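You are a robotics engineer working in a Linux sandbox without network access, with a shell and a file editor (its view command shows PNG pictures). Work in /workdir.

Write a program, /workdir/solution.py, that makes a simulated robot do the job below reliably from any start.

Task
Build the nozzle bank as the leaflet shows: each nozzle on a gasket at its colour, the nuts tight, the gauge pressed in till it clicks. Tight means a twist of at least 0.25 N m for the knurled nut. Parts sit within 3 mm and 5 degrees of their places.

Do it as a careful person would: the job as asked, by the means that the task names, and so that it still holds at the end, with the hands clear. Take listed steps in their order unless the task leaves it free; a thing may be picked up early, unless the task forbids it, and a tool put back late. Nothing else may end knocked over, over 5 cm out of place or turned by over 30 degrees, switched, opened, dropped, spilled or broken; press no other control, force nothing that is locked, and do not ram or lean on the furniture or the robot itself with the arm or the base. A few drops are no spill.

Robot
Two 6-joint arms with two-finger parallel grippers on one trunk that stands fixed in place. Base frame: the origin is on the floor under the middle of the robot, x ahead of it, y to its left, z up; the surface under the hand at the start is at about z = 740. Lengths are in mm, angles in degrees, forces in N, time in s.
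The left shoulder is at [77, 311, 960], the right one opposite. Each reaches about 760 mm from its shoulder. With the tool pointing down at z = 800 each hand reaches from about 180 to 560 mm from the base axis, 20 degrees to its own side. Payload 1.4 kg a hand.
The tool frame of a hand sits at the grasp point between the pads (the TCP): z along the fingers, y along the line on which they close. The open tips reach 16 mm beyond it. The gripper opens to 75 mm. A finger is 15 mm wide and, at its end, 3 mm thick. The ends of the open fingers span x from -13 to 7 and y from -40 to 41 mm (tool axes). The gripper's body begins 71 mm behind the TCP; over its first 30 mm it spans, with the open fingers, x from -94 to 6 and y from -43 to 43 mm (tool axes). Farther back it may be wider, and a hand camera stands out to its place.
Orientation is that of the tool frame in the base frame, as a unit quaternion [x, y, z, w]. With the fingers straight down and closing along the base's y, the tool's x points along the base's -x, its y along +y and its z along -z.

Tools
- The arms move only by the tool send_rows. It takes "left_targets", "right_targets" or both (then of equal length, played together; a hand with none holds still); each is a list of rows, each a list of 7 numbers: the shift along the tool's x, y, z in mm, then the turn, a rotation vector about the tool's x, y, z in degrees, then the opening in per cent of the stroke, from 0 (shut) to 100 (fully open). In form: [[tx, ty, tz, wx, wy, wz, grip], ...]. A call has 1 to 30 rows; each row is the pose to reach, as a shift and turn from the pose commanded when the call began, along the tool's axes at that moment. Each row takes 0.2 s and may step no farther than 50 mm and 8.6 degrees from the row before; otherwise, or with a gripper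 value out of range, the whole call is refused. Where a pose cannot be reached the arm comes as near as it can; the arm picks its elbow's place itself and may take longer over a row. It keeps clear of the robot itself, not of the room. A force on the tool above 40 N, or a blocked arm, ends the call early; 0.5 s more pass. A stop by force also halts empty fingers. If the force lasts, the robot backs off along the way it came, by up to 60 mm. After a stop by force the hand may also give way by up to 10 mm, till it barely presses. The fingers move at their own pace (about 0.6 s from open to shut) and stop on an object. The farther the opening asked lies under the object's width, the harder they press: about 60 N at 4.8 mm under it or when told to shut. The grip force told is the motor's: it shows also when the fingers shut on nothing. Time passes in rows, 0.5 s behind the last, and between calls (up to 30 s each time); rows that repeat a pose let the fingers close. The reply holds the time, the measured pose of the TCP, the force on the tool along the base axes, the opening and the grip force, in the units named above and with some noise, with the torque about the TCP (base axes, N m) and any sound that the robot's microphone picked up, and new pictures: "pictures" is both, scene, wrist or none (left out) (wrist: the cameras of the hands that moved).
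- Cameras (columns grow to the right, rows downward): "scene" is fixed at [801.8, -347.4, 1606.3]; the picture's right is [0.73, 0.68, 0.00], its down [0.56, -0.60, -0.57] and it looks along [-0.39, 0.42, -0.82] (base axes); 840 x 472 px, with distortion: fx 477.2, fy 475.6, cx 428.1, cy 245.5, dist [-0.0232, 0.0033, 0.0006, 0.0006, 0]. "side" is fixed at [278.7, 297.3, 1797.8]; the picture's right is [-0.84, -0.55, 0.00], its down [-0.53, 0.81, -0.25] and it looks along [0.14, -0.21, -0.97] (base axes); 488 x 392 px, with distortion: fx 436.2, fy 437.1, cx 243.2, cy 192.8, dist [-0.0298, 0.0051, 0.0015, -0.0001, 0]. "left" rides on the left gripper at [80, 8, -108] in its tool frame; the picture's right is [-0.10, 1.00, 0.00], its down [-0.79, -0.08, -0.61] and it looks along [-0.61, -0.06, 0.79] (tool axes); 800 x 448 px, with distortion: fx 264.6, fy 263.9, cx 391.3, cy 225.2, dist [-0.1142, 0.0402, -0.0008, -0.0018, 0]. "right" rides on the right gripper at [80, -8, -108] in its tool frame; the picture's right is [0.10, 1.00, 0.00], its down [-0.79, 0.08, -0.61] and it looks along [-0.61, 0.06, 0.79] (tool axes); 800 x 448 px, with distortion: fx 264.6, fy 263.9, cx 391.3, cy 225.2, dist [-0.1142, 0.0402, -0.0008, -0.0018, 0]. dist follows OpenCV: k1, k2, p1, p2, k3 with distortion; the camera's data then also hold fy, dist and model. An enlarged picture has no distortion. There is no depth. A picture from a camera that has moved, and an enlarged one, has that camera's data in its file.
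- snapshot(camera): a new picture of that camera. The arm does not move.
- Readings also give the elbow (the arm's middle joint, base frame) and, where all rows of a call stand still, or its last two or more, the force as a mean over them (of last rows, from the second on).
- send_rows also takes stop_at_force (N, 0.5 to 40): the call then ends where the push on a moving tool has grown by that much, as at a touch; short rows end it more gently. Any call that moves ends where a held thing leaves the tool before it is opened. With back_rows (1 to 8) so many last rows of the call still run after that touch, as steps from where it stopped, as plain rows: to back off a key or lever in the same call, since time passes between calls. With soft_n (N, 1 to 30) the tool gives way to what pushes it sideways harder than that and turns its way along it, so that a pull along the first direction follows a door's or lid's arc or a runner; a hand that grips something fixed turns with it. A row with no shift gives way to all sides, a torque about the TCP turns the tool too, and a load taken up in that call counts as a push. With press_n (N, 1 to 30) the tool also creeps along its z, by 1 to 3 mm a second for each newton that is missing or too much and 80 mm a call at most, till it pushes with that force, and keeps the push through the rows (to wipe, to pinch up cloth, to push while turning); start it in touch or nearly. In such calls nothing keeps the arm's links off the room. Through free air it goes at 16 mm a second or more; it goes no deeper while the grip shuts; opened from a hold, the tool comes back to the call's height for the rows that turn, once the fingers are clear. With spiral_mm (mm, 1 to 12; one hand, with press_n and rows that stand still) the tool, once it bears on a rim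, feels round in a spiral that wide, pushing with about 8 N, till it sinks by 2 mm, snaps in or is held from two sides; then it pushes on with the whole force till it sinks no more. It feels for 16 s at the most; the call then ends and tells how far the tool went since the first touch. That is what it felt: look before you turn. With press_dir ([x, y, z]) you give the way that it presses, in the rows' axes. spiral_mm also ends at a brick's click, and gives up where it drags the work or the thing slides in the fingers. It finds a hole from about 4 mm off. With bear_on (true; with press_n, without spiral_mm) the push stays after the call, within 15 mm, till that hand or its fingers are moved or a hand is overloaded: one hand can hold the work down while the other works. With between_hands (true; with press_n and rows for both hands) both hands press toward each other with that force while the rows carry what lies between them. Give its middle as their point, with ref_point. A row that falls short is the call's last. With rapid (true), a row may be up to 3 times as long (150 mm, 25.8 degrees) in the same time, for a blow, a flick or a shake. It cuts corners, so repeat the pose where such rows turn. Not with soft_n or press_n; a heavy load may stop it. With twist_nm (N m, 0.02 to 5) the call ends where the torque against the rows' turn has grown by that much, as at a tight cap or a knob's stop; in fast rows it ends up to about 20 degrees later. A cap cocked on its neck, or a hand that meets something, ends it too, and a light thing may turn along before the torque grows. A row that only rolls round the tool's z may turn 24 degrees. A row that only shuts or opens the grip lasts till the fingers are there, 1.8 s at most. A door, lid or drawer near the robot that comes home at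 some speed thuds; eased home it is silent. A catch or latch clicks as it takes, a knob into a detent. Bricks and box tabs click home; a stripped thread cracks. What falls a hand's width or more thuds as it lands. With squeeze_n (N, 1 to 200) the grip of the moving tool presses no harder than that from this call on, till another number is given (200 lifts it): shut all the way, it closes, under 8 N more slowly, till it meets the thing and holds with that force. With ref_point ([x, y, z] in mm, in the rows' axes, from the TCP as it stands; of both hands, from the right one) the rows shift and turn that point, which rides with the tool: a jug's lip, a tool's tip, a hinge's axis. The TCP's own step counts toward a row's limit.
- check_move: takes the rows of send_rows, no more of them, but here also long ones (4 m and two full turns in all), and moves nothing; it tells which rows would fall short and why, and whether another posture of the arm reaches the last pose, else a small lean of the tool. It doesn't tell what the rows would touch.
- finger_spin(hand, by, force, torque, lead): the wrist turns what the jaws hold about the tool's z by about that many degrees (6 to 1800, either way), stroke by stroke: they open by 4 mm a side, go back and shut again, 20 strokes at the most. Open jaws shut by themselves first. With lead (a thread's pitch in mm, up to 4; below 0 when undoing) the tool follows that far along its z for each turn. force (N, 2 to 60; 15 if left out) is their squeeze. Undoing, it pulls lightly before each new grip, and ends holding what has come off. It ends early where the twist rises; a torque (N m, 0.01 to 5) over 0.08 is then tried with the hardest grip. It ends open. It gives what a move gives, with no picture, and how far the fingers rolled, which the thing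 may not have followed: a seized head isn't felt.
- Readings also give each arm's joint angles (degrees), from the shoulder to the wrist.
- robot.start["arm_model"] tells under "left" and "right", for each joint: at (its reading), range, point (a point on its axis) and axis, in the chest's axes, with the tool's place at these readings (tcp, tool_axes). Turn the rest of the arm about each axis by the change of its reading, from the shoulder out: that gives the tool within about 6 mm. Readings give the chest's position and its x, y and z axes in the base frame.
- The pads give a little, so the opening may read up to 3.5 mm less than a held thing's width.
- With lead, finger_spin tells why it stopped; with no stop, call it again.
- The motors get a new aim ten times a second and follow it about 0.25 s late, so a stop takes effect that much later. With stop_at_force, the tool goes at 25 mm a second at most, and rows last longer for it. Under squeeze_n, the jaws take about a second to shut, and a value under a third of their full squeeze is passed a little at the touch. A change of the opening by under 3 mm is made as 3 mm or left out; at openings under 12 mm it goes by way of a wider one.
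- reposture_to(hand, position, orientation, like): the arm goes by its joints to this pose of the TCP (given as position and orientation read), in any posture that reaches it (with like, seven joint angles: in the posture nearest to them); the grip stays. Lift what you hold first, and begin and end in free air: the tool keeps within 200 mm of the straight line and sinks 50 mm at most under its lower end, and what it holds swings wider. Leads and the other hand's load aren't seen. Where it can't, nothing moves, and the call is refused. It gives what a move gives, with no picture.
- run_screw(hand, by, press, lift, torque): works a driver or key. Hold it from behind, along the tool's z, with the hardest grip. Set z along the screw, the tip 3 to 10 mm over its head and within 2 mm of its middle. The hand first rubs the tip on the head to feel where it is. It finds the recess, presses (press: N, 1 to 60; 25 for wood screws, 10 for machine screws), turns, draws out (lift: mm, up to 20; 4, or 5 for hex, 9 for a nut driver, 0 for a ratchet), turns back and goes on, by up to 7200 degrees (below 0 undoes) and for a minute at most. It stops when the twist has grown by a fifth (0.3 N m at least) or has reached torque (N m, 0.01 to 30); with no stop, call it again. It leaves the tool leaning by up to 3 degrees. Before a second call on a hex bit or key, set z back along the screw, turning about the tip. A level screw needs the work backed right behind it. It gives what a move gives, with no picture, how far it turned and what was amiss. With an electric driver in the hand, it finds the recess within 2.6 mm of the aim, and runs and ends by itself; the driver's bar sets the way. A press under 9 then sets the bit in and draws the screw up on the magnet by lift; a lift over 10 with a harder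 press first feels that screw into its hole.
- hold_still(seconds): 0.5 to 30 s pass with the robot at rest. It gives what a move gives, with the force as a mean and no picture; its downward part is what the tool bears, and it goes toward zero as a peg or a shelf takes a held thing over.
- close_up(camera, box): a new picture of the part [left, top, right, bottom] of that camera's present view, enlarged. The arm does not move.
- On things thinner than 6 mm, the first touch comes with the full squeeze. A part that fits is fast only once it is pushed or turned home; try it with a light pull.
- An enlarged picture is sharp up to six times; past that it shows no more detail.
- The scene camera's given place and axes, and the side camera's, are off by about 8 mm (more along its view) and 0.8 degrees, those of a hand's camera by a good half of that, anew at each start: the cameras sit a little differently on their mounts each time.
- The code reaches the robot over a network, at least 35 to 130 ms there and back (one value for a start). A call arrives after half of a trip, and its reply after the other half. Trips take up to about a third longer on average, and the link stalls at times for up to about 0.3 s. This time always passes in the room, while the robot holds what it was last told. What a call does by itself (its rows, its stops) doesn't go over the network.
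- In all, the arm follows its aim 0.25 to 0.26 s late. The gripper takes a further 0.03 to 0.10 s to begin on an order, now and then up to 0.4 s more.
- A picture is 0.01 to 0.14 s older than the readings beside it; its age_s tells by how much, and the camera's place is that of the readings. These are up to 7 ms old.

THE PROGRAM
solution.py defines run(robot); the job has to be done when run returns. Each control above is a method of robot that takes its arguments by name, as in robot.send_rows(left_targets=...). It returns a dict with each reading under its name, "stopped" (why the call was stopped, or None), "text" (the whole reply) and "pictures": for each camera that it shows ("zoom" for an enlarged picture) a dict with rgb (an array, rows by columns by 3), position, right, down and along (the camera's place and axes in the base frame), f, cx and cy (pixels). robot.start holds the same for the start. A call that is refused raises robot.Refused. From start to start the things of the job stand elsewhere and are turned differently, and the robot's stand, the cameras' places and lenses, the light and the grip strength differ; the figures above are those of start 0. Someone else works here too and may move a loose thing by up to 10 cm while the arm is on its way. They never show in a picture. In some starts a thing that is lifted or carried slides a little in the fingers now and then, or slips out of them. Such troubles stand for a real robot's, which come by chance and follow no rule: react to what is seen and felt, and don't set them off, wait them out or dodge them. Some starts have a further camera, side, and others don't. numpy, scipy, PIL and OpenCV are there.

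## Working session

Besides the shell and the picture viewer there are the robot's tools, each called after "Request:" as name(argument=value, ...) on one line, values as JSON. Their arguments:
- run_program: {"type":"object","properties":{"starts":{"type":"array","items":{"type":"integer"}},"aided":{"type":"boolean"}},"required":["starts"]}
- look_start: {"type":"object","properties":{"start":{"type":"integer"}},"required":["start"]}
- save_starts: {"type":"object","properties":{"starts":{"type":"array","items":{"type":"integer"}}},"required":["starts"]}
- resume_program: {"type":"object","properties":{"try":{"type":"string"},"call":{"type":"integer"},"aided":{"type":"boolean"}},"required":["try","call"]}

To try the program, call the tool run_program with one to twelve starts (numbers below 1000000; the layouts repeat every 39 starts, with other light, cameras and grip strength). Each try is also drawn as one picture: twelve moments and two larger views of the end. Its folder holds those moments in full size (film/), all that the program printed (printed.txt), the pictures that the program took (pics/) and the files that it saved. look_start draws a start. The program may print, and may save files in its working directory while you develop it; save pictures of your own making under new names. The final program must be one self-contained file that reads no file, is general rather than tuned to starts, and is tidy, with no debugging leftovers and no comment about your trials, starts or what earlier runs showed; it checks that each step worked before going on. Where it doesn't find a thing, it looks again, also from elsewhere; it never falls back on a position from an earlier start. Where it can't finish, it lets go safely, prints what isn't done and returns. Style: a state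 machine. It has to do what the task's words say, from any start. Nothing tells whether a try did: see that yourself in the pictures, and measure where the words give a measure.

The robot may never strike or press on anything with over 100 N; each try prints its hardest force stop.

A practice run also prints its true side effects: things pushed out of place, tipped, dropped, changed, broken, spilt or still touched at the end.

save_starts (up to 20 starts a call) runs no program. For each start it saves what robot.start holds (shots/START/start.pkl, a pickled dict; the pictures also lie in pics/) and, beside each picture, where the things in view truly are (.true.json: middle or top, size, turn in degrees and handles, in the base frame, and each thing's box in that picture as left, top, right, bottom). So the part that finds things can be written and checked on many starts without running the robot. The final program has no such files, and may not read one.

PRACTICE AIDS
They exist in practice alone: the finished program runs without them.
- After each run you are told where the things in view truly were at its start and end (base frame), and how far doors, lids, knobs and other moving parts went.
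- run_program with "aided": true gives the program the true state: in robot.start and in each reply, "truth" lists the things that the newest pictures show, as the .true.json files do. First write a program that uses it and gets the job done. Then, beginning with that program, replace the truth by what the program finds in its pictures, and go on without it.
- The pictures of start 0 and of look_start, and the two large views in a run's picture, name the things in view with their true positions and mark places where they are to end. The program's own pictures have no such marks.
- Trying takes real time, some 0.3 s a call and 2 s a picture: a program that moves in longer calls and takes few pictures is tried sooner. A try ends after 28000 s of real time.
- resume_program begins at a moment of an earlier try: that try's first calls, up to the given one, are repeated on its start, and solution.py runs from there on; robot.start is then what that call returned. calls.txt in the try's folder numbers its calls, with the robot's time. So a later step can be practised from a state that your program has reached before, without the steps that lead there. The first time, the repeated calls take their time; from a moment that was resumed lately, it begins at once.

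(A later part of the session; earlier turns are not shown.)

Request:
run_program(starts=[29,30,31,32,33,34,35,36,37,38], aided=false)

```text
start 29: the program ran to its end; ended at 1391 s after 712 calls; force stops 0; side effects: none; picture: runs/039_start29/film.png
truly, at the start (base frame, mm): manifold block middle [579.0, -87.0, 778.0], turned -101.0 degrees; white gasket middle [447.0, 97.0, 759.0], turned -89.0 degrees; yellow nozzle middle [507.0, 132.0, 769.0], turned 104.0 degrees; white gasket middle [447.0, 35.0, 759.0], turned -89.0 degrees; blue nozzle middle [431.0, 237.0, 769.0], turned 146.0 degrees; white gasket middle [450.0, -124.0, 759.0], turned -89.0 degrees; green nozzle middle [368.0, 200.0, 761.0], turned -44.0 degrees; white gasket middle [450.0, -186.0, 759.0], turned -89.0 degrees; red nozzle middle [493.0, 318.0, 752.0], turned 176.0 degrees; knurled nut middle [452.0, -323.0, 758.0], turned -89.0 degrees; knurled nut middle [441.0, -382.0, 758.0], turned -110.0 degrees; knurled nut middle [519.0, -339.0, 758.0], turned -166.0 degrees; knurled nut middle [607.0, -358.0, 758.0], turned -39.0 degrees; vacuum gauge middle [399.0, -254.0, 759.0], turned -178.0 degrees; nozzle bank board middle [567.0, -70.0, 754.0], turned -89.0 degrees
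truly, at the end (base frame, mm): manifold block middle [322.0, -31.0, 770.0], turned -97.0 degrees; white gasket middle [337.0, 61.0, 792.0], turned -72.0 degrees; yellow nozzle middle [337.0, 62.0, 815.0], turned 29.0 degrees; white gasket middle [329.0, -8.0, 792.0], turned -150.0 degrees; blue nozzle middle [329.0, -8.0, 815.0], turned 133.0 degrees; white gasket middle [320.0, -78.0, 792.0], turned -81.0 degrees; green nozzle middle [321.0, -78.0, 815.0], turned -51.0 degrees; white gasket middle [312.0, -148.0, 792.0], turned -113.0 degrees; red nozzle middle [312.0, -147.0, 815.0], turned 48.0 degrees; knurled nut middle [337.0, 61.0, 792.0], turned -141.0 degrees; knurled nut middle [313.0, -147.0, 792.0], turned -136.0 degrees; knurled nut middle [329.0, -8.0, 792.0], turned 174.0 degrees; knurled nut middle [321.0, -78.0, 792.0], turned -55.0 degrees; vacuum gauge middle [344.0, 118.0, 797.0], turned 137.0 degrees
Setback: the right arm does not reach that far
The nozzle bank is built.

start 30: the program ran to its end; ended at 1369 s after 716 calls; force stops 0; side effects: none; picture: runs/039_start30/film.png
truly, at the start (base frame, mm): manifold block middle [563.0, 85.0, 778.0], turned -93.0 degrees; white gasket middle [404.0, 220.0, 759.0], turned -90.0 degrees; yellow nozzle middle [464.0, 287.0, 769.0], turned -90.0 degrees; white gasket middle [403.0, 158.0, 759.0], turned -90.0 degrees; blue nozzle middle [426.0, 406.0, 769.0], turned 158.0 degrees; white gasket middle [402.0, -1.0, 759.0], turned -90.0 degrees; green nozzle middle [413.0, 334.0, 769.0], turned -131.0 degrees; white gasket middle [402.0, -63.0, 759.0], turned -90.0 degrees; red nozzle middle [464.0, 357.0, 769.0], turned -90.0 degrees; knurled nut middle [401.0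, -200.0, 758.0], turned -90.0 degrees; knurled nut middle [249.0, -194.0, 750.0], turned -63.0 degrees; knurled nut middle [529.0, -202.0, 758.0], turned -9.0 degrees; knurled nut middle [480.0, -287.0, 758.0], turned 177.0 degrees; vacuum gauge middle [341.0, -115.0, 759.0], turned -66.0 degrees; nozzle bank board middle [521.0, 51.0, 754.0], turned -90.0 degrees
truly, at the end (base frame, mm): manifold block middle [304.0, 131.0, 770.0], turned -91.0 degrees; white gasket middle [308.0, 225.0, 792.0], turned -150.0 degrees; yellow nozzle middle [309.0, 225.0, 815.0], turned -95.0 degrees; white gasket middle [307.0, 155.0, 792.0], turned -114.0 degrees; blue nozzle middle [308.0, 155.0, 815.0], turned 160.0 degrees; white gasket middle [306.0, 85.0, 792.0], turned 30.0 degrees; green nozzle middle [307.0, 85.0, 815.0], turned -152.0 degrees; white gasket middle [306.0, 15.0, 792.0], turned -149.0 degrees; red nozzle middle [306.0, 14.0, 815.0], turned -95.0 degrees; knurled nut middle [308.0, 155.0, 792.0], turned -106.0 degrees; knurled nut middle [309.0, 225.0, 792.0], turned -122.0 degrees; knurled nut middle [307.0, 85.0, 792.0], turned -1.0 degrees; knurled nut middle [306.0, 15.0, 792.0], turned 159.0 degrees; vacuum gauge middle [310.0, 282.0, 797.0], turned 84.0 degrees; gas meter middle [190.0, -735.0, 940.0], turned 180.0 degrees; dust cap middle [255.0, -750.0, 1075.0], turned -180.0 degrees
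Setback: the green nozzle is not where it was
The nozzle bank is built.

start 31: the program ran to its end; ended at 1670 s after 867 calls; force stops 0; side effects: none; picture: runs/039_start31/film.png
truly, at the start (base frame, mm): manifold block middle [605.0, -19.0, 778.0], turned -88.0 degrees; white gasket middle [500.0, 173.0, 759.0], turned -90.0 degrees; yellow nozzle middle [539.0, 222.0, 769.0], turned 157.0 degrees; white gasket middle [500.0, 111.0, 759.0], turned -90.0 degrees; blue nozzle middle [353.0, 249.0, 761.0], turned 79.0 degrees; white gasket middle [500.0, -48.0, 759.0], turned -90.0 degrees; green nozzle middle [469.0, 292.0, 769.0], turned -17.0 degrees; white gasket middle [500.0, -110.0, 759.0], turned -90.0 degrees; red nozzle middle [551.0, 360.0, 769.0], turned 123.0 degrees; knurled nut middle [500.0, -247.0, 758.0], turned -90.0 degrees; knurled nut middle [478.0, -304.0, 758.0], turned -98.0 degrees; knurled nut middle [677.0, -240.0, 758.0], turned -8.0 degrees; knurled nut middle [586.0, -278.0, 758.0], turned 124.0 degrees; vacuum gauge middle [542.0, -195.0, 768.0], turned 64.0 degrees; gas meter middle [290.0, -785.0, 940.0], turned 180.0 degrees; nozzle bank board middle [618.0, 5.0, 754.0], turned -90.0 degrees
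truly, at the end (base frame, mm): manifold block middle [316.0, -2.0, 770.0], turned -82.0 degrees; white gasket middle [306.0, 91.0, 792.0], turned -60.0 degrees; yellow nozzle middle [307.0, 91.0, 815.0], turned 115.0 degrees; white gasket middle [316.0, 22.0, 792.0], turned -102.0 degrees; blue nozzle middle [317.0, 22.0, 815.0], turned 80.0 degrees; white gasket middle [326.0, -47.0, 792.0], turned -24.0 degrees; green nozzle middle [326.0, -48.0, 815.0], turned -5.0 degrees; white gasket middle [336.0, -117.0, 792.0], turned -62.0 degrees; red nozzle middle [336.0, -117.0, 815.0], turned 35.0 degrees; knurled nut middle [317.0, 22.0, 792.0], turned -120.0 degrees; knurled nut middle [336.0, -117.0, 792.0], turned -104.0 degrees; knurled nut middle [307.0, 91.0, 792.0], turned 22.0 degrees; knurled nut middle [326.0, -48.0, 792.0], turned 22.0 degrees; vacuum gauge middle [299.0, 147.0, 797.0], turned 112.0 degrees; gas meter middle [290.0, -785.0, 940.0], turned 180.0 degrees; dust cap middle [355.0, -800.0, 1075.0], turned -180.0 degrees
Setback: the left arm was stopped: stopped in row 12 (left hand): the held thing left the tool; the commanded pose is now the measured one
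The nozzle bank is built.

start 32: the program ran to its end; ended at 1532 s after 779 calls; force stops 0; side effects: none; picture: runs/039_start32/film.png
truly, at the start (base frame, mm): manifold block middle [656.0, 85.0, 778.0], turned -110.0 degrees; white gasket middle [503.0, 226.0, 759.0], turned -89.0 degrees; yellow nozzle middle [545.0, 316.0, 769.0], turned -88.0 degrees; white gasket middle [504.0, 164.0, 759.0], turned -89.0 degrees; blue nozzle middle [345.0, 370.0, 761.0], turned -176.0 degrees; white gasket middle [505.0, 5.0, 759.0], turned -89.0 degrees; green nozzle middle [316.0, 242.0, 761.0], turned 168.0 degrees; white gasket middle [506.0, -57.0, 759.0], turned -89.0 degrees; red nozzle middle [522.0, 448.0, 752.0], turned -175.0 degrees; knurled nut middle [466.0, -199.0, 756.0], turned -29.0 degrees; knurled nut middle [469.0, -291.0, 755.0], turned -132.0 degrees; knurled nut middle [628.0, -172.0, 758.0], turned 77.0 degrees; knurled nut middle [613.0, -262.0, 758.0], turned -90.0 degrees; vacuum gauge middle [413.0, -118.0, 759.0], turned 48.0 degrees; nozzle bank board middle [623.0, 60.0, 754.0], turned -89.0 degrees
truly, at the end (base frame, mm): manifold block middle [311.0, -42.0, 770.0], turned -98.0 degrees; white gasket middle [327.0, 50.0, 792.0], turned -107.0 degrees; yellow nozzle middle [328.0, 50.0, 815.0], turned 47.0 degrees; white gasket middle [317.0, -19.0, 792.0], turned -120.0 degrees; blue nozzle middle [318.0, -19.0, 815.0], turned 171.0 degrees; white gasket middle [308.0, -88.0, 792.0], turned 37.0 degrees; green nozzle middle [308.0, -89.0, 815.0], turned 159.0 degrees; white gasket middle [298.0, -158.0, 792.0], turned -30.0 degrees; red nozzle middle [299.0, -157.0, 815.0], turned -76.0 degrees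; knurled nut middle [318.0, -19.0, 792.0], turned -48.0 degrees; knurled nut middle [298.0, -158.0, 792.0], turned 179.0 degrees; knurled nut middle [328.0, 50.0, 792.0], turned 38.0 degrees; knurled nut middle [308.0, -88.0, 792.0], turned -117.0 degrees; vacuum gauge middle [336.0, 107.0, 797.0], turned 25.0 degrees; gas meter middle [290.0, -735.0, 940.0], turned 180.0 degrees; dust cap middle [355.0, -750.0, 1075.0], turned -180.0 degrees
The nozzle bank is built.

start 33: the program ran to its end; ended at 1404 s after 703 calls; force stops 0; side effects: none; picture: runs/039_start33/film.png
truly, at the start (base frame, mm): manifold block middle [645.0, 36.0, 778.0], turned 88.0 degrees; white gasket middle [493.0, 332.0, 759.0], turned -90.0 degrees; yellow nozzle middle [552.0, 399.0, 769.0], turned -90.0 degrees; white gasket middle [493.0, 270.0, 759.0], turned -90.0 degrees; blue nozzle middle [405.0, 503.0, 761.0], turned 21.0 degrees; white gasket middle [494.0, 111.0, 759.0], turned -90.0 degrees; green nozzle middle [383.0, 386.0, 761.0], turned -174.0 degrees; white gasket middle [494.0, 49.0, 759.0], turned -90.0 degrees; red nozzle middle [526.0, 517.0, 769.0], turned 135.0 degrees; knurled nut middle [331.0, 44.0, 750.0], turned -102.0 degrees; knurled nut middle [486.0, -117.0, 758.0], turned 82.0 degrees; knurled nut middle [566.0, -88.0, 758.0], turned -90.0 degrees; knurled nut middle [567.0, -160.0, 758.0], turned -90.0 degrees; vacuum gauge middle [497.0, -16.0, 773.0], turned -90.0 degrees; nozzle bank board middle [611.0, 164.0, 754.0], turned -90.0 degrees
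truly, at the end (base frame, mm): manifold block middle [382.0, -67.0, 770.0], turned 80.0 degrees; white gasket middle [398.0, 49.0, 792.0], turned -54.0 degrees; yellow nozzle middle [362.0, -158.0, 815.0], turned -99.0 degrees; white gasket middle [386.0, -20.0, 792.0], turned -78.0 degrees; blue nozzle middle [374.0, -89.0, 815.0], turned 8.0 degrees; white gasket middle [374.0, -89.0, 792.0], turned -111.0 degrees; green nozzle middle [386.0, -20.0, 815.0], turned -178.0 degrees; white gasket middle [362.0, -158.0, 792.0], turned -4.0 degrees; red nozzle middle [398.0, 49.0, 815.0], turned 101.0 degrees; knurled nut middle [398.0, 49.0, 798.0], turned 32.0 degrees; knurled nut middle [485.0, -117.0, 758.0], turned 82.0 degrees; knurled nut middle [566.0, -88.0, 758.0], turned -90.0 degrees; knurled nut middle [567.0, -160.0, 758.0], turned -90.0 degrees; vacuum gauge middle [497.0, -16.0, 773.0], turned -90.0 degrees; gas meter middle [290.0, -635.0, 940.0], turned 180.0 degrees; dust cap middle [355.0, -650.0, 1075.0], turned -180.0 degrees
Setback: the left arm does not reach that far
Setback: the left arm does not reach that far
Setback: something is in the way of the left hand
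Setback: the left arm does not reach that far
Setback: the left arm does not reach that far
Setback: the left arm does not reach that far
Setback: there is no free way for the right arm
Setback: there is no free way for the right arm
Setback: there is no free way for the right arm
Setback: there is no free way for the right arm
Setback: there is no free way for the right arm
Setback: there is no free way for the right arm
Setback: there is no free way for the right arm
Setback: the right arm does not reach that far
Setback: there is no free way for the right arm
Setback: there is no free way for the right arm
Setback: there is no free way for the right arm
Setback: there is no free way for the right arm
Setback: there is no free way for the right arm
Not done: put on the nut at the green port; put on the nut at the blue port; put on the nut at the yellow port; tighten the nut at the red port; tighten the nut at the green port; tighten the nut at the blue port; tighten the nut at the yellow port; press in the gauge at the gauge port

start 34: the program ran to its end; ended at 1413 s after 707 calls; force stops 0; side effects: none; picture: runs/039_start34/film.png
truly, at the start (base frame, mm): manifold block middle [674.0, 66.0, 778.0], turned 65.0 degrees; white gasket middle [500.0, 223.0, 759.0], turned -90.0 degrees; yellow nozzle middle [560.0, 290.0, 769.0], turned -90.0 degrees; white gasket middle [500.0, 161.0, 759.0], turned -90.0 degrees; blue nozzle middle [367.0, 409.0, 761.0], turned 138.0 degrees; white gasket middle [500.0, 2.0, 759.0], turned -90.0 degrees; green nozzle middle [309.0, 184.0, 761.0], turned 103.0 degrees; white gasket middle [500.0, -60.0, 759.0], turned -90.0 degrees; red nozzle middle [560.0, 360.0, 769.0], turned -90.0 degrees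; knurled nut middle [327.0, -173.0, 750.0], turned 27.0 degrees; knurled nut middle [500.0, -313.0, 756.0], turned 39.0 degrees; knurled nut middle [572.0, -197.0, 758.0], turned -90.0 degrees; knurled nut middle [572.0, -255.0, 758.0], turned 4.0 degrees; vacuum gauge middle [442.0, -163.0, 759.0], turned -78.0 degrees; nozzle bank board middle [618.0, 55.0, 754.0], turned -90.0 degrees
truly, at the end (base frame, mm): manifold block middle [354.0, 49.0, 770.0], turned 64.0 degrees; white gasket middle [401.0, 155.0, 792.0], turned -134.0 degrees; yellow nozzle middle [309.0, -34.0, 815.0], turned 80.0 degrees; white gasket middle [370.0, 92.0, 792.0], turned -124.0 degrees; blue nozzle middle [340.0, 29.0, 815.0], turned 107.0 degrees; white gasket middle [340.0, 29.0, 792.0], turned -61.0 degrees; green nozzle middle [371.0, 93.0, 815.0], turned 147.0 degrees; white gasket middle [310.0, -34.0, 792.0], turned -41.0 degrees; red nozzle middle [401.0, 155.0, 815.0], turned 139.0 degrees; knurled nut middle [401.0, 155.0, 792.0], turned -67.0 degrees; knurled nut middle [309.0, -34.0, 792.0], turned -92.0 degrees; knurled nut middle [371.0, 92.0, 792.0], turned -54.0 degrees; knurled nut middle [340.0, 29.0, 792.0], turned 43.0 degrees; vacuum gauge middle [285.0, -85.0, 797.0], turned -109.0 degrees; gas meter middle [290.0, -735.0, 940.0], turned 180.0 degrees; dust cap middle [355.0, -750.0, 1075.0], turned -180.0 degrees
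The nozzle bank is built.

start 35: the program ran to its end; ended at 1401 s after 698 calls; force stops 0; side effects: none; picture: runs/039_start35/film.png
truly, at the start (base frame, mm): manifold block middle [593.0, -53.0, 778.0], turned -90.0 degrees; white gasket middle [500.0, 123.0, 759.0], turned -90.0 degrees; yellow nozzle middle [560.0, 190.0, 769.0], turned -90.0 degrees; white gasket middle [500.0, 61.0, 759.0], turned -90.0 degrees; blue nozzle middle [486.0, 312.0, 769.0], turned -170.0 degrees; white gasket middle [500.0, -98.0, 759.0], turned -90.0 degrees; green nozzle middle [487.0, 241.0, 769.0], turned 119.0 degrees; white gasket middle [500.0, -160.0, 759.0], turned -90.0 degrees; red nozzle middle [560.0, 260.0, 769.0], turned -90.0 degrees; knurled nut middle [300.0, -208.0, 750.0], turned -59.0 degrees; knurled nut middle [451.0, -375.0, 755.0], turned 131.0 degrees; knurled nut middle [592.0, -295.0, 758.0], turned -178.0 degrees; knurled nut middle [572.0, -369.0, 758.0], turned -90.0 degrees; vacuum gauge middle [434.0, -193.0, 759.0], turned 64.0 degrees; nozzle bank board middle [618.0, -45.0, 754.0], turned -90.0 degrees
truly, at the end (base frame, mm): manifold block middle [336.0, 26.0, 770.0], turned -81.0 degrees; white gasket middle [324.0, 119.0, 792.0], turned -101.0 degrees; yellow nozzle middle [325.0, 119.0, 815.0], turned 18.0 degrees; white gasket middle [335.0, 50.0, 792.0], turned -142.0 degrees; blue nozzle middle [336.0, 50.0, 815.0], turned -158.0 degrees; white gasket middle [347.0, -20.0, 792.0], turned -169.0 degrees; green nozzle middle [348.0, -19.0, 815.0], turned 127.0 degrees; white gasket middle [359.0, -89.0, 792.0], turned -126.0 degrees; red nozzle middle [358.0, -88.0, 815.0], turned 38.0 degrees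; knurled nut middle [325.0, 119.0, 792.0], turned -118.0 degrees; knurled nut middle [358.0, -89.0, 792.0], turned 132.0 degrees; knurled nut middle [336.0, 50.0, 792.0], turned -173.0 degrees; knurled nut middle [347.0, -19.0, 792.0], turned 170.0 degrees; vacuum gauge middle [315.0, 175.0, 797.0], turned 116.0 degrees; gas meter middle [290.0, -835.0, 940.0], turned 180.0 degrees
The nozzle bank is built.

start 36: the program ran to its end; ended at 1506 s after 759 calls; force stops 0; side effects: none; picture: runs/039_start36/film.png
truly, at the start (base frame, mm): manifold block middle [593.0, -4.0, 778.0], turned -90.0 degrees; white gasket middle [500.0, 173.0, 759.0], turned -90.0 degrees; yellow nozzle middle [560.0, 240.0, 769.0], turned -90.0 degrees; white gasket middle [500.0, 111.0, 759.0], turned -90.0 degrees; blue nozzle middle [471.0, 357.0, 769.0], turned 151.0 degrees; white gasket middle [500.0, -48.0, 759.0], turned -90.0 degrees; green nozzle middle [389.0, 225.0, 761.0], turned -57.0 degrees; white gasket middle [500.0, -110.0, 759.0], turned -90.0 degrees; red nozzle middle [537.0, 400.0, 752.0], turned -176.0 degrees; knurled nut middle [327.0, -157.0, 750.0], turned 170.0 degrees; knurled nut middle [497.0, -292.0, 758.0], turned -44.0 degrees; knurled nut middle [572.0, -247.0, 758.0], turned -90.0 degrees; knurled nut middle [628.0, -340.0, 758.0], turned -72.0 degrees; vacuum gauge middle [422.0, -201.0, 759.0], turned 59.0 degrees; nozzle bank board middle [618.0, 5.0, 754.0], turned -90.0 degrees
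truly, at the end (base frame, mm): manifold block middle [292.0, 85.0, 770.0], turned -89.0 degrees; white gasket middle [293.0, 178.0, 792.0], turned -106.0 degrees; yellow nozzle middle [294.0, 178.0, 815.0], turned 137.0 degrees; white gasket middle [295.0, 109.0, 792.0], turned -140.0 degrees; blue nozzle middle [296.0, 108.0, 815.0], turned 155.0 degrees; white gasket middle [297.0, 38.0, 792.0], turned -34.0 degrees; green nozzle middle [297.0, 38.0, 815.0], turned -54.0 degrees; white gasket middle [299.0, -32.0, 792.0], turned -83.0 degrees; red nozzle middle [299.0, -31.0, 815.0], turned -9.0 degrees; knurled nut middle [294.0, 178.0, 792.0], turned -38.0 degrees; knurled nut middle [297.0, 38.0, 792.0], turned -56.0 degrees; knurled nut middle [296.0, 108.0, 792.0], turned -25.0 degrees; knurled nut middle [299.0, -32.0, 792.0], turned -56.0 degrees; vacuum gauge middle [292.0, 235.0, 797.0], turned -174.0 degrees; gas meter middle [290.0, -785.0, 940.0], turned 180.0 degrees; dust cap middle [355.0, -800.0, 1075.0], turned -180.0 degrees
The nozzle bank is built.

start 37: the program ran to its end; ended at 1804 s after 868 calls; force stops 0; side effects: none; picture: runs/039_start37/film.png
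truly, at the start (base frame, mm): manifold block middle [603.0, 93.0, 778.0], turned 66.0 degrees; white gasket middle [450.0, 273.0, 759.0], turned -90.0 degrees; yellow nozzle middle [472.0, 361.0, 769.0], turned 167.0 degrees; white gasket middle [450.0, 211.0, 759.0], turned -90.0 degrees; blue nozzle middle [304.0, 291.0, 761.0], turned -162.0 degrees; white gasket middle [450.0, 52.0, 759.0], turned -90.0 degrees; green nozzle middle [326.0, 190.0, 761.0], turned -131.0 degrees; white gasket middle [450.0, -10.0, 759.0], turned -90.0 degrees; red nozzle middle [477.0, 431.0, 769.0], turned 118.0 degrees; knurled nut middle [450.0, -147.0, 758.0], turned -90.0 degrees; knurled nut middle [339.0, -204.0, 750.0], turned 98.0 degrees; knurled nut middle [522.0, -147.0, 758.0], turned -90.0 degrees; knurled nut middle [519.0, -243.0, 758.0], turned 159.0 degrees; vacuum gauge middle [357.0, -131.0, 759.0], turned 120.0 degrees; nozzle bank board middle [568.0, 105.0, 754.0], turned -90.0 degrees
truly, at the end (base frame, mm): manifold block middle [285.0, -48.0, 770.0], turned 87.0 degrees; white gasket middle [288.0, 69.0, 792.0], turned -61.0 degrees; yellow nozzle middle [276.0, -140.0, 815.0], turned 5.0 degrees; white gasket middle [284.0, -2.0, 792.0], turned -81.0 degrees; blue nozzle middle [280.0, -71.0, 815.0], turned -170.0 degrees; white gasket middle [280.0, -71.0, 792.0], turned -115.0 degrees; green nozzle middle [284.0, -1.0, 815.0], turned -133.0 degrees; white gasket middle [276.0, -141.0, 792.0], turned -79.0 degrees; red nozzle middle [288.0, 69.0, 815.0], turned 114.0 degrees; knurled nut middle [284.0, -1.0, 792.0], turned -107.0 degrees; knurled nut middle [280.0, -71.0, 792.0], turned 83.0 degrees; knurled nut middle [288.0, 69.0, 792.0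], turned -65.0 degrees; knurled nut middle [276.0, -141.0, 792.0], turned 143.0 degrees; vacuum gauge middle [295.0, -184.0, 790.0], turned 130.0 degrees; gas meter middle [240.0, -685.0, 940.0], turned 180.0 degrees
Setback: the right arm was stopped: stopped in row 4 (right hand): the held thing left the tool; the commanded pose is now the measured one
Setback: the gauge is not where it was
Setback: the gauge is not where it was
Setback: the gauge does not sit on its place
Setback: 106.66666666666667 is not a number from 0 to 100
Setback: 106.66666666666667 is not a number from 0 to 100
Setback: 106.66666666666667 is not a number from 0 to 100
Setback: 106.66666666666667 is not a number from 0 to 100
Setback: 106.66666666666667 is not a number from 0 to 100
Setback: 106.66666666666667 is not a number from 0 to 100
Setback: 106.66666666666667 is not a number from 0 to 100
Not done: press in the gauge at the gauge port

start 38: the program ran to its end; ended at 1752 s after 903 calls; force stops 0; side effects: none; picture: runs/039_start38/film.png
truly, at the start (base frame, mm): manifold block middle [493.0, -4.0, 778.0], turned -90.0 degrees; white gasket middle [400.0, 173.0, 759.0], turned -90.0 degrees; yellow nozzle middle [429.0, 220.0, 769.0], turned -143.0 degrees; white gasket middle [400.0, 111.0, 759.0], turned -90.0 degrees; blue nozzle middle [409.0, 301.0, 769.0], turned 121.0 degrees; white gasket middle [400.0, -48.0, 759.0], turned -90.0 degrees; green nozzle middle [330.0, 228.0, 752.0], turned 103.0 degrees; white gasket middle [400.0, -110.0, 759.0], turned -90.0 degrees; red nozzle middle [446.0, 403.0, 752.0], turned 178.0 degrees; knurled nut middle [400.0, -247.0, 758.0], turned -90.0 degrees; knurled nut middle [258.0, -276.0, 750.0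], turned -178.0 degrees; knurled nut middle [498.0, -227.0, 758.0], turned -63.0 degrees; knurled nut middle [496.0, -333.0, 758.0], turned 35.0 degrees; vacuum gauge middle [315.0, -134.0, 759.0], turned -88.0 degrees; nozzle bank board middle [518.0, 5.0, 754.0], turned -90.0 degrees
truly, at the end (base frame, mm): manifold block middle [305.0, 119.0, 770.0], turned -94.0 degrees; white gasket middle [316.0, 213.0, 792.0], turned -52.0 degrees; yellow nozzle middle [316.0, 213.0, 815.0], turned -147.0 degrees; white gasket middle [310.0, 142.0, 792.0], turned -43.0 degrees; blue nozzle middle [311.0, 143.0, 815.0], turned 121.0 degrees; white gasket middle [306.0, 73.0, 792.0], turned -80.0 degrees; green nozzle middle [305.0, 73.0, 815.0], turned 179.0 degrees; white gasket middle [301.0, 3.0, 792.0], turned -32.0 degrees; red nozzle middle [301.0, 3.0, 815.0], turned 63.0 degrees; knurled nut middle [311.0, 143.0, 792.0], turned -139.0 degrees; knurled nut middle [306.0, 73.0, 792.0], turned 115.0 degrees; knurled nut middle [316.0, 212.0, 792.0], turned -30.0 degrees; knurled nut middle [301.0, 3.0, 792.0], turned 16.0 degrees; vacuum gauge middle [320.0, 269.0, 797.0], turned -127.0 degrees; gas meter middle [190.0, -785.0, 940.0], turned 180.0 degrees
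Setback: the nut is not where it was
Setback: the right arm was stopped: stopped in row 8 (right hand): the held thing left the tool; the commanded pose is now the measured one
Setback: the left arm was stopped: stopped in row 5 (left hand): the held thing left the tool; the commanded pose is now the measured one
The nozzle bank is built.
```

```bash
cd /workdir && ls runs/039_start33 runs/039_start33/pics | head -30 && wc -l runs/039_start33/calls.txt && tail -70 runs/039_start33/calls.txt | cut -c1-220
```

```text
runs/039_start33:
calls.txt
film
film.png
pics
printed.txt
solution.py

runs/039_start33/pics:
000_left.json
000_left.png
000_right.json
000_right.png
000_scene.json
000_scene.png
000_side.json
000_side.png
004_left.json
004_left.png
006_left.json
006_left.png
009_left.json
009_left.png
011_left.json
011_left.png
014_left.json
014_left.png
016_left.json
016_left.png
019_left.json
703 runs/039_start33/calls.txt
634 1267.6 s send_rows
635 1270.2 s send_rows
636 1271.0 s send_rows
637 1272.8 s send_rows
638 1273.6 s send_rows
639 1276.8 s send_rows
640 1277.6 s send_rows
641 1293.5 s send_rows
642 1294.3 s send_rows
643 1294.4 s close_up
644 1296.6 s send_rows
645 1297.4 s send_rows
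646 1297.5 s close_up
647 1300.0 s send_rows
648 1300.8 s send_rows
649 1300.9 s close_up
650 1305.8 s send_rows
651 1309.2 s send_rows
652 1310.0 s send_rows
653 1310.1 s close_up
654 1315.1 s send_rows
655 1317.8 s send_rows
656 1318.7 s reposture_to
657 1322.4 s send_rows
658 1323.2 s reposture_to
659 1324.2 s send_rows
660 1325.6 s send_rows
661 1326.3 s send_rows
662 1328.2 s send_rows
663 1328.9 s send_rows
664 1330.8 s send_rows
665 1331.5 s send_rows
666 1333.8 s send_rows
667 1334.5 s send_rows
668 1336.8 s send_rows
669 1337.5 s send_rows
670 1339.4 s send_rows
671 1340.2 s send_rows
672 1343.4 s send_rows
673 1344.2 s send_rows
674 1346.8 s send_rows
675 1349.0 s send_rows
676 1349.8 s send_rows
677 1352.8 s send_rows
678 1353.6 s send_rows
679 1356.0 s send_rows
680 1356.8 s send_rows
681 1359.4 s send_rows
682 1360.2 s send_rows
683 1362.0 s send_rows
684 1362.8 s send_rows
685 1366.0 s send_rows
686 1366.8 s send_rows
687 1377.9 s send_rows
688 1378.7 s send_rows
689 1378.8 s close_up
690 1381.0 s send_rows
691 1381.8 s send_rows
692 1381.9 s close_up
693 1384.3 s send_rows
694 1385.1 s send_rows
695 1385.2 s close_up
696 1390.1 s send_rows
697 1393.5 s send_rows
698 1394.3 s send_rows
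699 1394.4 s close_up
700 1399.3 s send_rows
701 1402.1 s send_rows
702 1402.9 s reposture_to
703 1403.9 s send_rows
```

View /workdir/runs/039_start33/film.png

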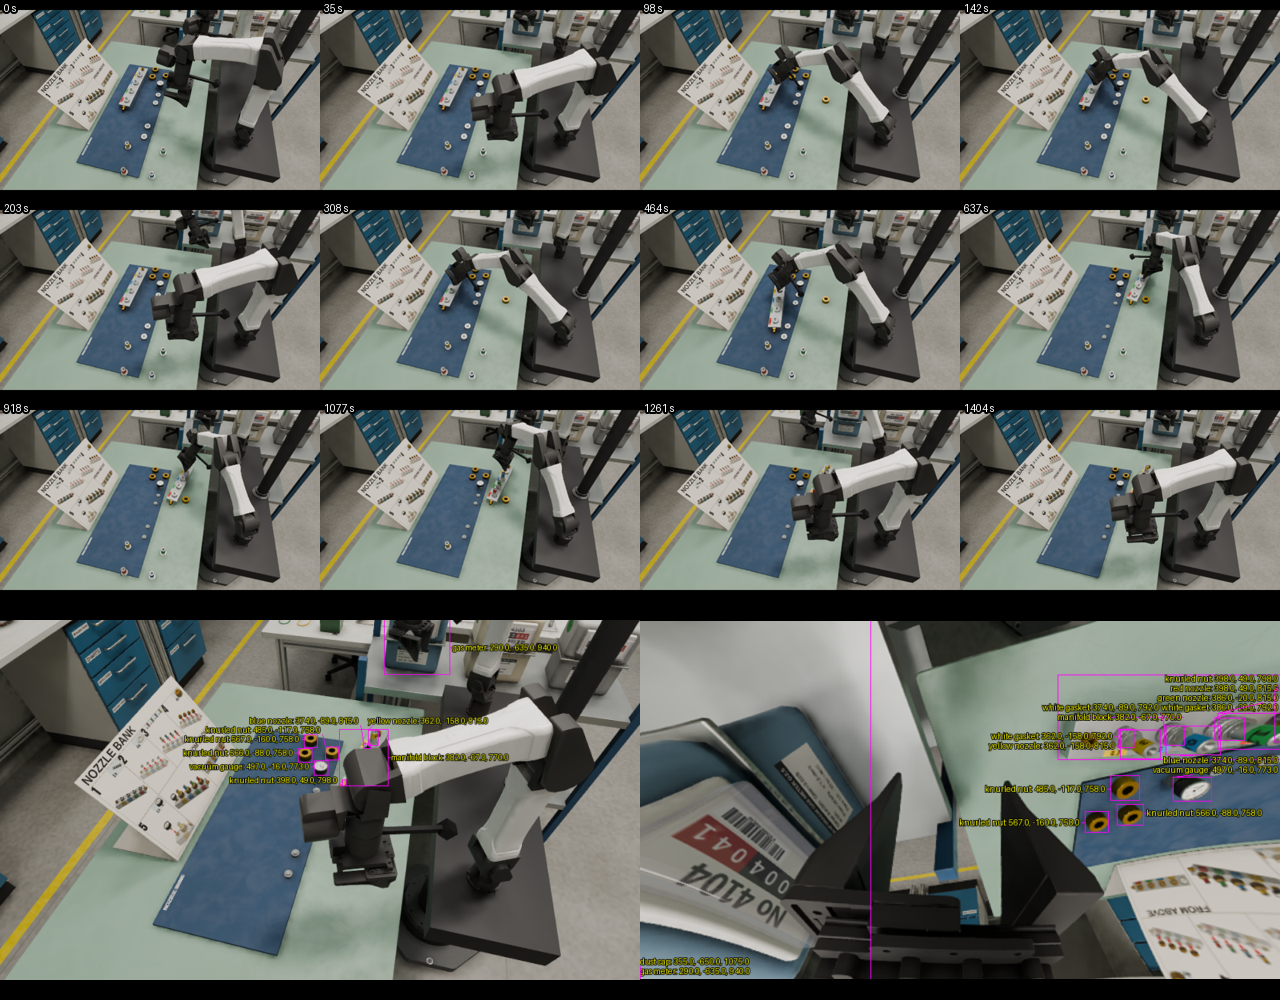

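```bash
cd /workdir && cat src/d_arm.py
```

```text
# ---------------------------------------------------------------------------- arms

JOINTS = [0, 1, 3, 4, 5, 6]
STIFFNESS = np.radians([80, 80, 80, 10, 10, 10])         # N m per degree
FRICTION = np.array([0.35, 0.75, 0.65, 0.55, 0.45, 0.4])  # degrees that a joint trails its aim
BACKLASH = np.array([0.15, 0, 0, 0, 0.08, 0.05])          # half the play behind the motor
# Deviations to expect: base, camera, joint zeros, sag per N m, backlash.
ERROR_SPREAD = np.r_[15, 15, 8, 1, 1, 1.5, 6, 6, 6, 1, 1, 2, [2] * 6, 0, 0.1, 0.15, 0.6, 0.8, 0, 0.4 * BACKLASH]


Shot = namedtuple("Shot", "picture q play opening")


class Chain:
    """The joints of an arm as its motors see them. Takes one posture or a stack."""

    def __init__(self, model, chest):
        self.zero = np.array(model["at"])[JOINTS]
        self.low, self.high = np.array(model["range"])[JOINTS].T
        self.points = np.array(model["point"])[JOINTS] + chest
        self.axes = unit(np.array(model["axis"])[JOINTS])
        self.tool = Pose(np.array(model["tcp"]) + chest, turn(turn_vector(np.array(model["tool_axes"]).T)))

    def forward(self, q):
        """The tool's pose, and the place and axis of each joint."""
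        turns = turn(self.axes * (q - self.zero)[..., None])
        shifts = self.points - apply(turns, self.points)
        rotation, shift, points, axes = np.eye(3), np.zeros(3), [], []
        for k in range(6):
            shift, rotation = shift + apply(rotation, shifts[..., k, :]), rotation @ turns[..., k, :, :]
            points.append(shift + rotation @ self.points[k])
            axes.append(rotation @ self.axes[k])
        return Pose(shift, rotation) @ self.tool, np.stack(points, -2), np.stack(axes, -2)

    def pose(self, q):
        return self.forward(q)[0]

    def jacobian(self, q):
        """The tool's pose, and its step for one degree of each joint."""
        pose, points, axes = self.forward(q)
        shifts = np.radians(np.cross(axes, pose.p[..., None, :] - points))
        return pose, transposed(np.concatenate([shifts, axes], -1))

    def solve(self, goal, q, margin=3.0):
        """The posture for a tool pose, searched from q, and whether it gets there."""
        weights = np.array([1, 1, 1, 3, 3, 3])
        for _ in range(25):
            pose, jacobian = self.jacobian(q)
            error, jacobian = goal.minus(pose) * weights, jacobian * weights[:, None]
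            if norm(error).max() < 0.02:
                break
            normal = transposed(jacobian) @ jacobian + 0.02 * np.eye(6)
            step = np.linalg.solve(normal, transposed(jacobian) @ error[..., None])[..., 0]
            step /= np.maximum(1, abs(step).max(-1, keepdims=True) / 20)
            q = np.clip(q + step, self.low + margin, self.high - margin)
        return q, norm(error) < 0.3

    def torques(self, q, load):
        """What the joints bear of the arm's own weight and of a load on the tool, in N m."""
        pose, points, axes = self.forward(q)
        joint = np.moveaxis(points, -2, 0)
        weights = [(13, (joint[1] + joint[2]) / 2, 2), (10, (joint[2] + joint[3]) / 2, 3), (4.5, joint[4], 4),
                   (3.5, joint[5], 5), (7, pose.p + pose.R @ [-44, 0, -100], 6), (load, pose.p, 6)]
        return sum((np.cross(place[..., None, :] - points, -Z * weight) * axes).sum(-1) * (np.arange(6) < bearers)
                   for weight, place, bearers in weights) / 1000


class Arm:
    """One arm: where its hand truly is, and how to get it somewhere in spite of soft joints."""

    def __init__(self, robot, name):
        self.robot, self.name, self.side = robot, name, 1 if name == "left" else -1
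        self.chain = Chain(robot.start["arm_model"][name], np.array(robot.start["chest position"]))
        self.base = self.chain.points[0]
        along, right = unit([-0.6092, -0.0603 * self.side, 0.7908]), unit([-0.0985 * self.side, 0.9951, 0])
        lens_axes = turn(turn_vector(np.array([right, np.cross(along, right), along]).T))
        self.design_mount = self.mount = Pose([80, 8 * self.side, -108], lens_axes)
        self.errors, self.sightings = np.zeros(len(ERROR_SPREAD)), []
        self.friction, self.trim, self.play = FRICTION.copy(), np.zeros(6), np.zeros(6)
        self.grip, self.load, self.held, self.heard = 100.0, 0.0, None, ""
        self.q = self.posture_in(robot.start)
        self.take(robot.start)
        self.aim = self.q.copy()

    # Readings.

    def posture_in(self, reply):
        """The joint angles, sharpened by the tool pose, which is read more finely."""
        q = np.array(reply[f"{self.name}_joint angles"])[JOINTS]
        read = Pose(reply[f"{self.name}_position"], Rotation.from_quat(reply[f"{self.name}_orientation"]).as_matrix())
        pose, jacobian = self.chain.jacobian(q)
        return q + np.linalg.lstsq(np.vstack([jacobian, np.eye(6)]), np.r_[read.minus(pose), np.zeros(6)], None)[0]

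    def take(self, reply, passed=()):
        """Takes a reply in; passed are the postures on the way, which the backlash remembers."""
        for q in [*passed, self.posture_in(reply)]:
            self.play = np.clip(self.play - (q - self.q) / np.maximum(self.backlash, 0.01), -1, 1)
            self.q = q
        self.reply, self.opening = reply, reply[f"{self.name}_grip_width"]
        self.heard += reply.get("heard") or ""

    # The calibrated model. Link angles are those behind the backlash.

    @property
    def backlash(self):
        return BACKLASH + self.errors[24:]

    @property
    def links(self):
        return self.q + self.play * self.backlash

    def bends(self, links, errors):
        return errors[12:18] + errors[18:24] * self.chain.torques(links, self.load)

    def ends(self, errors):
        """The true base against the believed one, and the true camera in the believed tool."""
        return Pose().moved(errors[:6], self.base), self.design_mount.moved(errors[6:12])

    def camera_at(self, links, errors):
        base, camera = self.ends(errors)
        return base @ self.chain.pose(links + self.bends(links, errors)) @ camera

    def tool_at(self, links):
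        return self.camera_at(links, self.errors) @ self.mount.inverse()

    @property
    def tool(self):
        return self.tool_at(self.links)

    def solve(self, tools, near=None, slack=0):
        """Link angles for true tool poses, and which of them are in reach with a margin, less the slack."""
        base, camera = self.ends(self.errors)
        goal = base.inverse() @ tools @ self.mount @ camera.inverse()
        if near is None:
            outward = azimuth(goal.p + goal.R @ [-44, 0, -180] - self.base)
            roll = np.clip(wrap(azimuth(goal.R[..., 1]) - 90 - outward), -100, 100)
            near = np.stack(np.broadcast_arrays(-outward, 35, 90, 40, 90, roll), -1)
        bent, reached = self.chain.solve(goal, near, margin=0)
        links = bent - self.bends(bent, self.errors)
        links = bent - self.bends(links, self.errors)
        spare = np.minimum(links - self.chain.low - [2, 2, 8, 2, 2, 2], self.chain.high - links - [2, 2, 25, 2, 2, 2])
        return links, reached & (spare.min(-1) > -slack)

    def strain(self, links):
        """A cost that grows as a posture nears the joints' limits or the end of the reach."""
        spare = np.minimum(links - self.chain.low, self.chain.high - [0, 0, 23, 0, 0, 0] - links)
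        return ((1 - spare / [15, 15, 25, 15, 15, 25]).clip(0) ** 2).sum(-1)

    def clears_itself(self, links, opening):
        """Whether the robot, going by its own readings, finds the hand clear of its beam."""
        hand = hand_shape(round(opening))
        return BEAM.distance(self.chain.pose(links)(np.vstack([hand.body, hand.fingers]))).min(-1) > 5

    def calibrate(self, shot, camera, information):
        """Adds the camera pose measured in a shot and fits the arm's errors to all so far."""
        self.sightings.append((shot.q, shot.play, camera.p, camera.R, information))
        q, play, places, axes, information = map(np.array, zip(*self.sightings))
        covariance = np.linalg.inv(information + 1e-3 * np.eye(6)) + np.diag([0.25] * 3 + [0.006] * 3)
        whitening = transposed(np.linalg.cholesky(np.linalg.inv(covariance)))

        def misfit(shares):
            errors = shares * ERROR_SPREAD
            cameras = self.camera_at(q + play * (BACKLASH + errors[24:]), errors)
            return np.r_[apply(whitening, Pose(places, axes).minus(cameras)).ravel(), shares]

        start = self.errors / np.maximum(ERROR_SPREAD, 1e-9)
        self.errors = least_squares(misfit, start, loss="soft_l1", f_scale=2, max_nfev=15).x * ERROR_SPREAD

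    # Pictures.

    def shoot(self):
        """A new picture, with the readings that go with it."""
        self.send(self.aim[None], pictures="wrist")
        self.shot = Shot(self.reply["pictures"][self.name], self.q, self.play, self.opening)
        return self.shot

    def view_of(self, shot):
        tool = self.tool_at(shot.q + shot.play * self.backlash)
        return View.of(shot.picture, tool @ self.mount, [(hand_shape(round(shot.opening)), tool)])

    def look(self):
        return self.view_of(self.shoot())

    def zoom(self, points):
        """An enlarged picture of the part of the last view that holds these points."""
        view = self.view_of(self.shot)
        pixels, size = view.project(points), view.image.size
        half = size * np.clip(((pixels.max(0) - pixels.min(0)) / size).max() / 2, 0.09, 0.49)
        middle = np.clip((pixels.max(0) + pixels.min(0)) / 2, half + 1, size - half - 1)
        box = [int(edge) for edge in (*(middle - half), *(middle + half))]
        picture = self.robot.close_up(camera=self.name, box=box)["pictures"]["zoom"]
        return self.view_of(self.shot._replace(picture=picture))

    def find_mount(self, shots):
        """Where the camera sits on the gripper, from the outlines of the fingers."""
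        sights = [Sight(View.of(s.picture, self.design_mount), hand_shape(round(s.opening, 1))) for s in shots]
        spread, pivot = np.array([5, 5, 5, 0.5, 0.5, 0.5]), self.design_mount.p
        starts = [Matcher([sight], pivot).search([Pose()], spread, 600, 1)[0][0] for sight in sights[:4]]
        fit = best_of(Matcher(sights, pivot).refine(start, Pose(), spread, (5, 4, 3, 2, 2, 2)) for start in starts)
        self.mount = fit.pose.inverse() @ self.design_mount
        return fit.score

    # Moves.

    def wind_up(self, postures, force):
        """How far each motor must lead its link for the tool to exert a force."""
        jacobian = self.chain.jacobian(postures)[1]
        return np.degrees(apply(transposed(jacobian[..., :3, :]), force)) / 1000 / STIFFNESS

    def droop(self, postures, load):
        """The angle by which a load turns the tool away from where the motors are told to have it."""
        return norm(apply(self.chain.jacobian(postures)[1][:, 3:], self.wind_up(postures, load * Z)))

    def aims_for(self, path, push):
        """What to tell the motors so that the links take this path and push with that force."""
        way = np.clip(np.diff(np.vstack([self.links, path]), axis=0) / 0.06, -1, 1)
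        lead = way * (self.friction + self.backlash) - (1 - abs(way)) * self.play * self.backlash
        return path + lead + self.trim + self.wind_up(path, push + self.load * Z), way[-1]

    def at_ease(self):
        """What to tell the motors so that no joint is near slipping either way."""
        return self.q + self.trim.clip(-0.2, 0.2) + self.wind_up(self.links, self.load * Z)

    def follow(self, path, push=np.zeros(3), hold=1, learn=False, **options):
        """Takes the links along a path, one row of it at a time."""
        path = np.array(path)
        aims, way = self.aims_for(path, push)
        self.send(np.vstack([aims, *[aims[-1:]] * hold]), path[:-1], **options)
        if learn:
            miss = np.clip(path[-1] - self.links, -1.5, 1.5) * (abs(way) == 1)
            self.trim += 0.35 * miss
            self.friction = np.clip(self.friction + 0.12 * miss * way, 0.4 * FRICTION, 2 * FRICTION)

    def send(self, aims, passed=(), **options):
        rows = [self.aim]
        for aim in np.clip(aims, self.chain.low + 0.3, self.chain.high - 0.3):
            step = self.chain.pose(aim).minus(self.chain.pose(rows[-1]))
            count = int(max(norm(step[:3]) / 42, norm(step[3:]) / 7.2)) + 1
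            rows += list(np.linspace(rows[-1], aim, count + 1)[1:])
        for first in range(1, len(rows), 30):
            batch, last = np.array(rows[first:first + 30]), first + 30 >= len(rows)
            steps = (self.chain.pose(self.aim).inverse() @ self.chain.pose(batch)).minus(Pose())
            targets = np.c_[steps, np.full(len(batch), self.grip)].tolist()
            reply = self.robot.send_rows(**{f"{self.name}_targets": targets}, **(options if last else {}))
            self.take(reply, passed if last else ())
            self.aim = batch[-1]
            if reply["stopped"]:
                self.aim = self.q.copy()
                raise Setback(f"the {self.name} arm was stopped: {reply['stopped']}")
            if "out of reach" in reply["text"]:
                self.align()
                raise Setback(f"the {self.name} arm fell short")

    def straight(self, goal, pace, start=None, roughly=False):
        """Link angles along the straight way to a tool pose, pace mm apart; roughly, as near it as they get."""
        start = self.links if start is None else start
        here = self.tool_at(start)
        step = goal.minus(here)
        count = int(max(norm(step[:3]) / pace, norm(step[3:]) / 4)) + 1
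        shares = np.arange(1, count + 1)[:, None] / count
        path, reached = self.solve(here.moved(shares * step), np.tile(start, (count, 1)), 4)
        if not reached.all() and not roughly:
            raise Setback(f"the {self.name} arm does not reach that far")
        return path

    def slide(self, goal, pace=8, **options):
        self.follow(self.straight(goal, pace), **options)

    def settle(self, goal, back, tolerance, point):
        """Brings a point of the tool over its goal, by the same short approach again and again.

        Small steps only make the joints stick and jump, but an approach repeats well.
        """
        trim, corrected = self.trim.copy(), np.zeros(3)
        for attempt in range(9):
            behind = self.straight(goal.shifted(back), 15)
            swerve = behind[-1] - [0.7, 0, 0, 0, 1.2, 1.2]
            self.follow([*behind[:-1], swerve, swerve, *self.straight(goal, 7, behind[-1])])
            miss = goal(point) - self.tool(point)
            if norm(miss * [1, 1, 0.4]) < tolerance + 0.1 * attempt:
                return
            step = np.r_[miss, 0.4 * goal.minus(self.tool)[3:]]
            jacobian = self.chain.jacobian(self.q)[1]
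            gain = max(0.8 - 0.2 * attempt, 0.35)
            corrected += gain * miss
            if norm(corrected) > 22:
                self.trim = trim
                raise Lost(f"something is in the way of the {self.name} hand")
            self.trim += gain * np.linalg.solve(jacobian.T @ jacobian + 0.02 * np.eye(6), jacobian.T @ step)

    def set_opening(self, opening, **options):
        """Moves the fingers, after taking out the strain that would make the hand slip or spring aside."""
        self.send(np.tile(self.at_ease(), (2, 1)))
        self.grip = float(np.clip(opening / 0.75, 0, 100))
        self.send(np.tile(self.aim, (3, 1)), **options)

    def back_off(self, distance):
        """Draws the hand up and back, wherever it has got to."""
        up = self.chain.pose(self.q).R.T @ unit(Z - self.tool.axis)
        rows = [[*(up * step), 0, 0, 0, self.grip] for step in np.linspace(0, distance, 9)[1:]]
        self.take(self.robot.send_rows(**{f"{self.name}_targets": rows + rows[-1:]}))
        self.align()

    def align(self):
        """Tells the motors anew to be where they are, so that their aim is known again."""
        aim = self.at_ease()
        pose = self.chain.pose(aim)
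        self.aim = self.q.copy()
        self.take(self.robot.reposture_to(hand=self.name, position=pose.p.tolist(), like=np.insert(aim, 2, 0).tolist(),
                                          orientation=Rotation.from_matrix(pose.R).as_quat().tolist()))
        self.aim = aim
```

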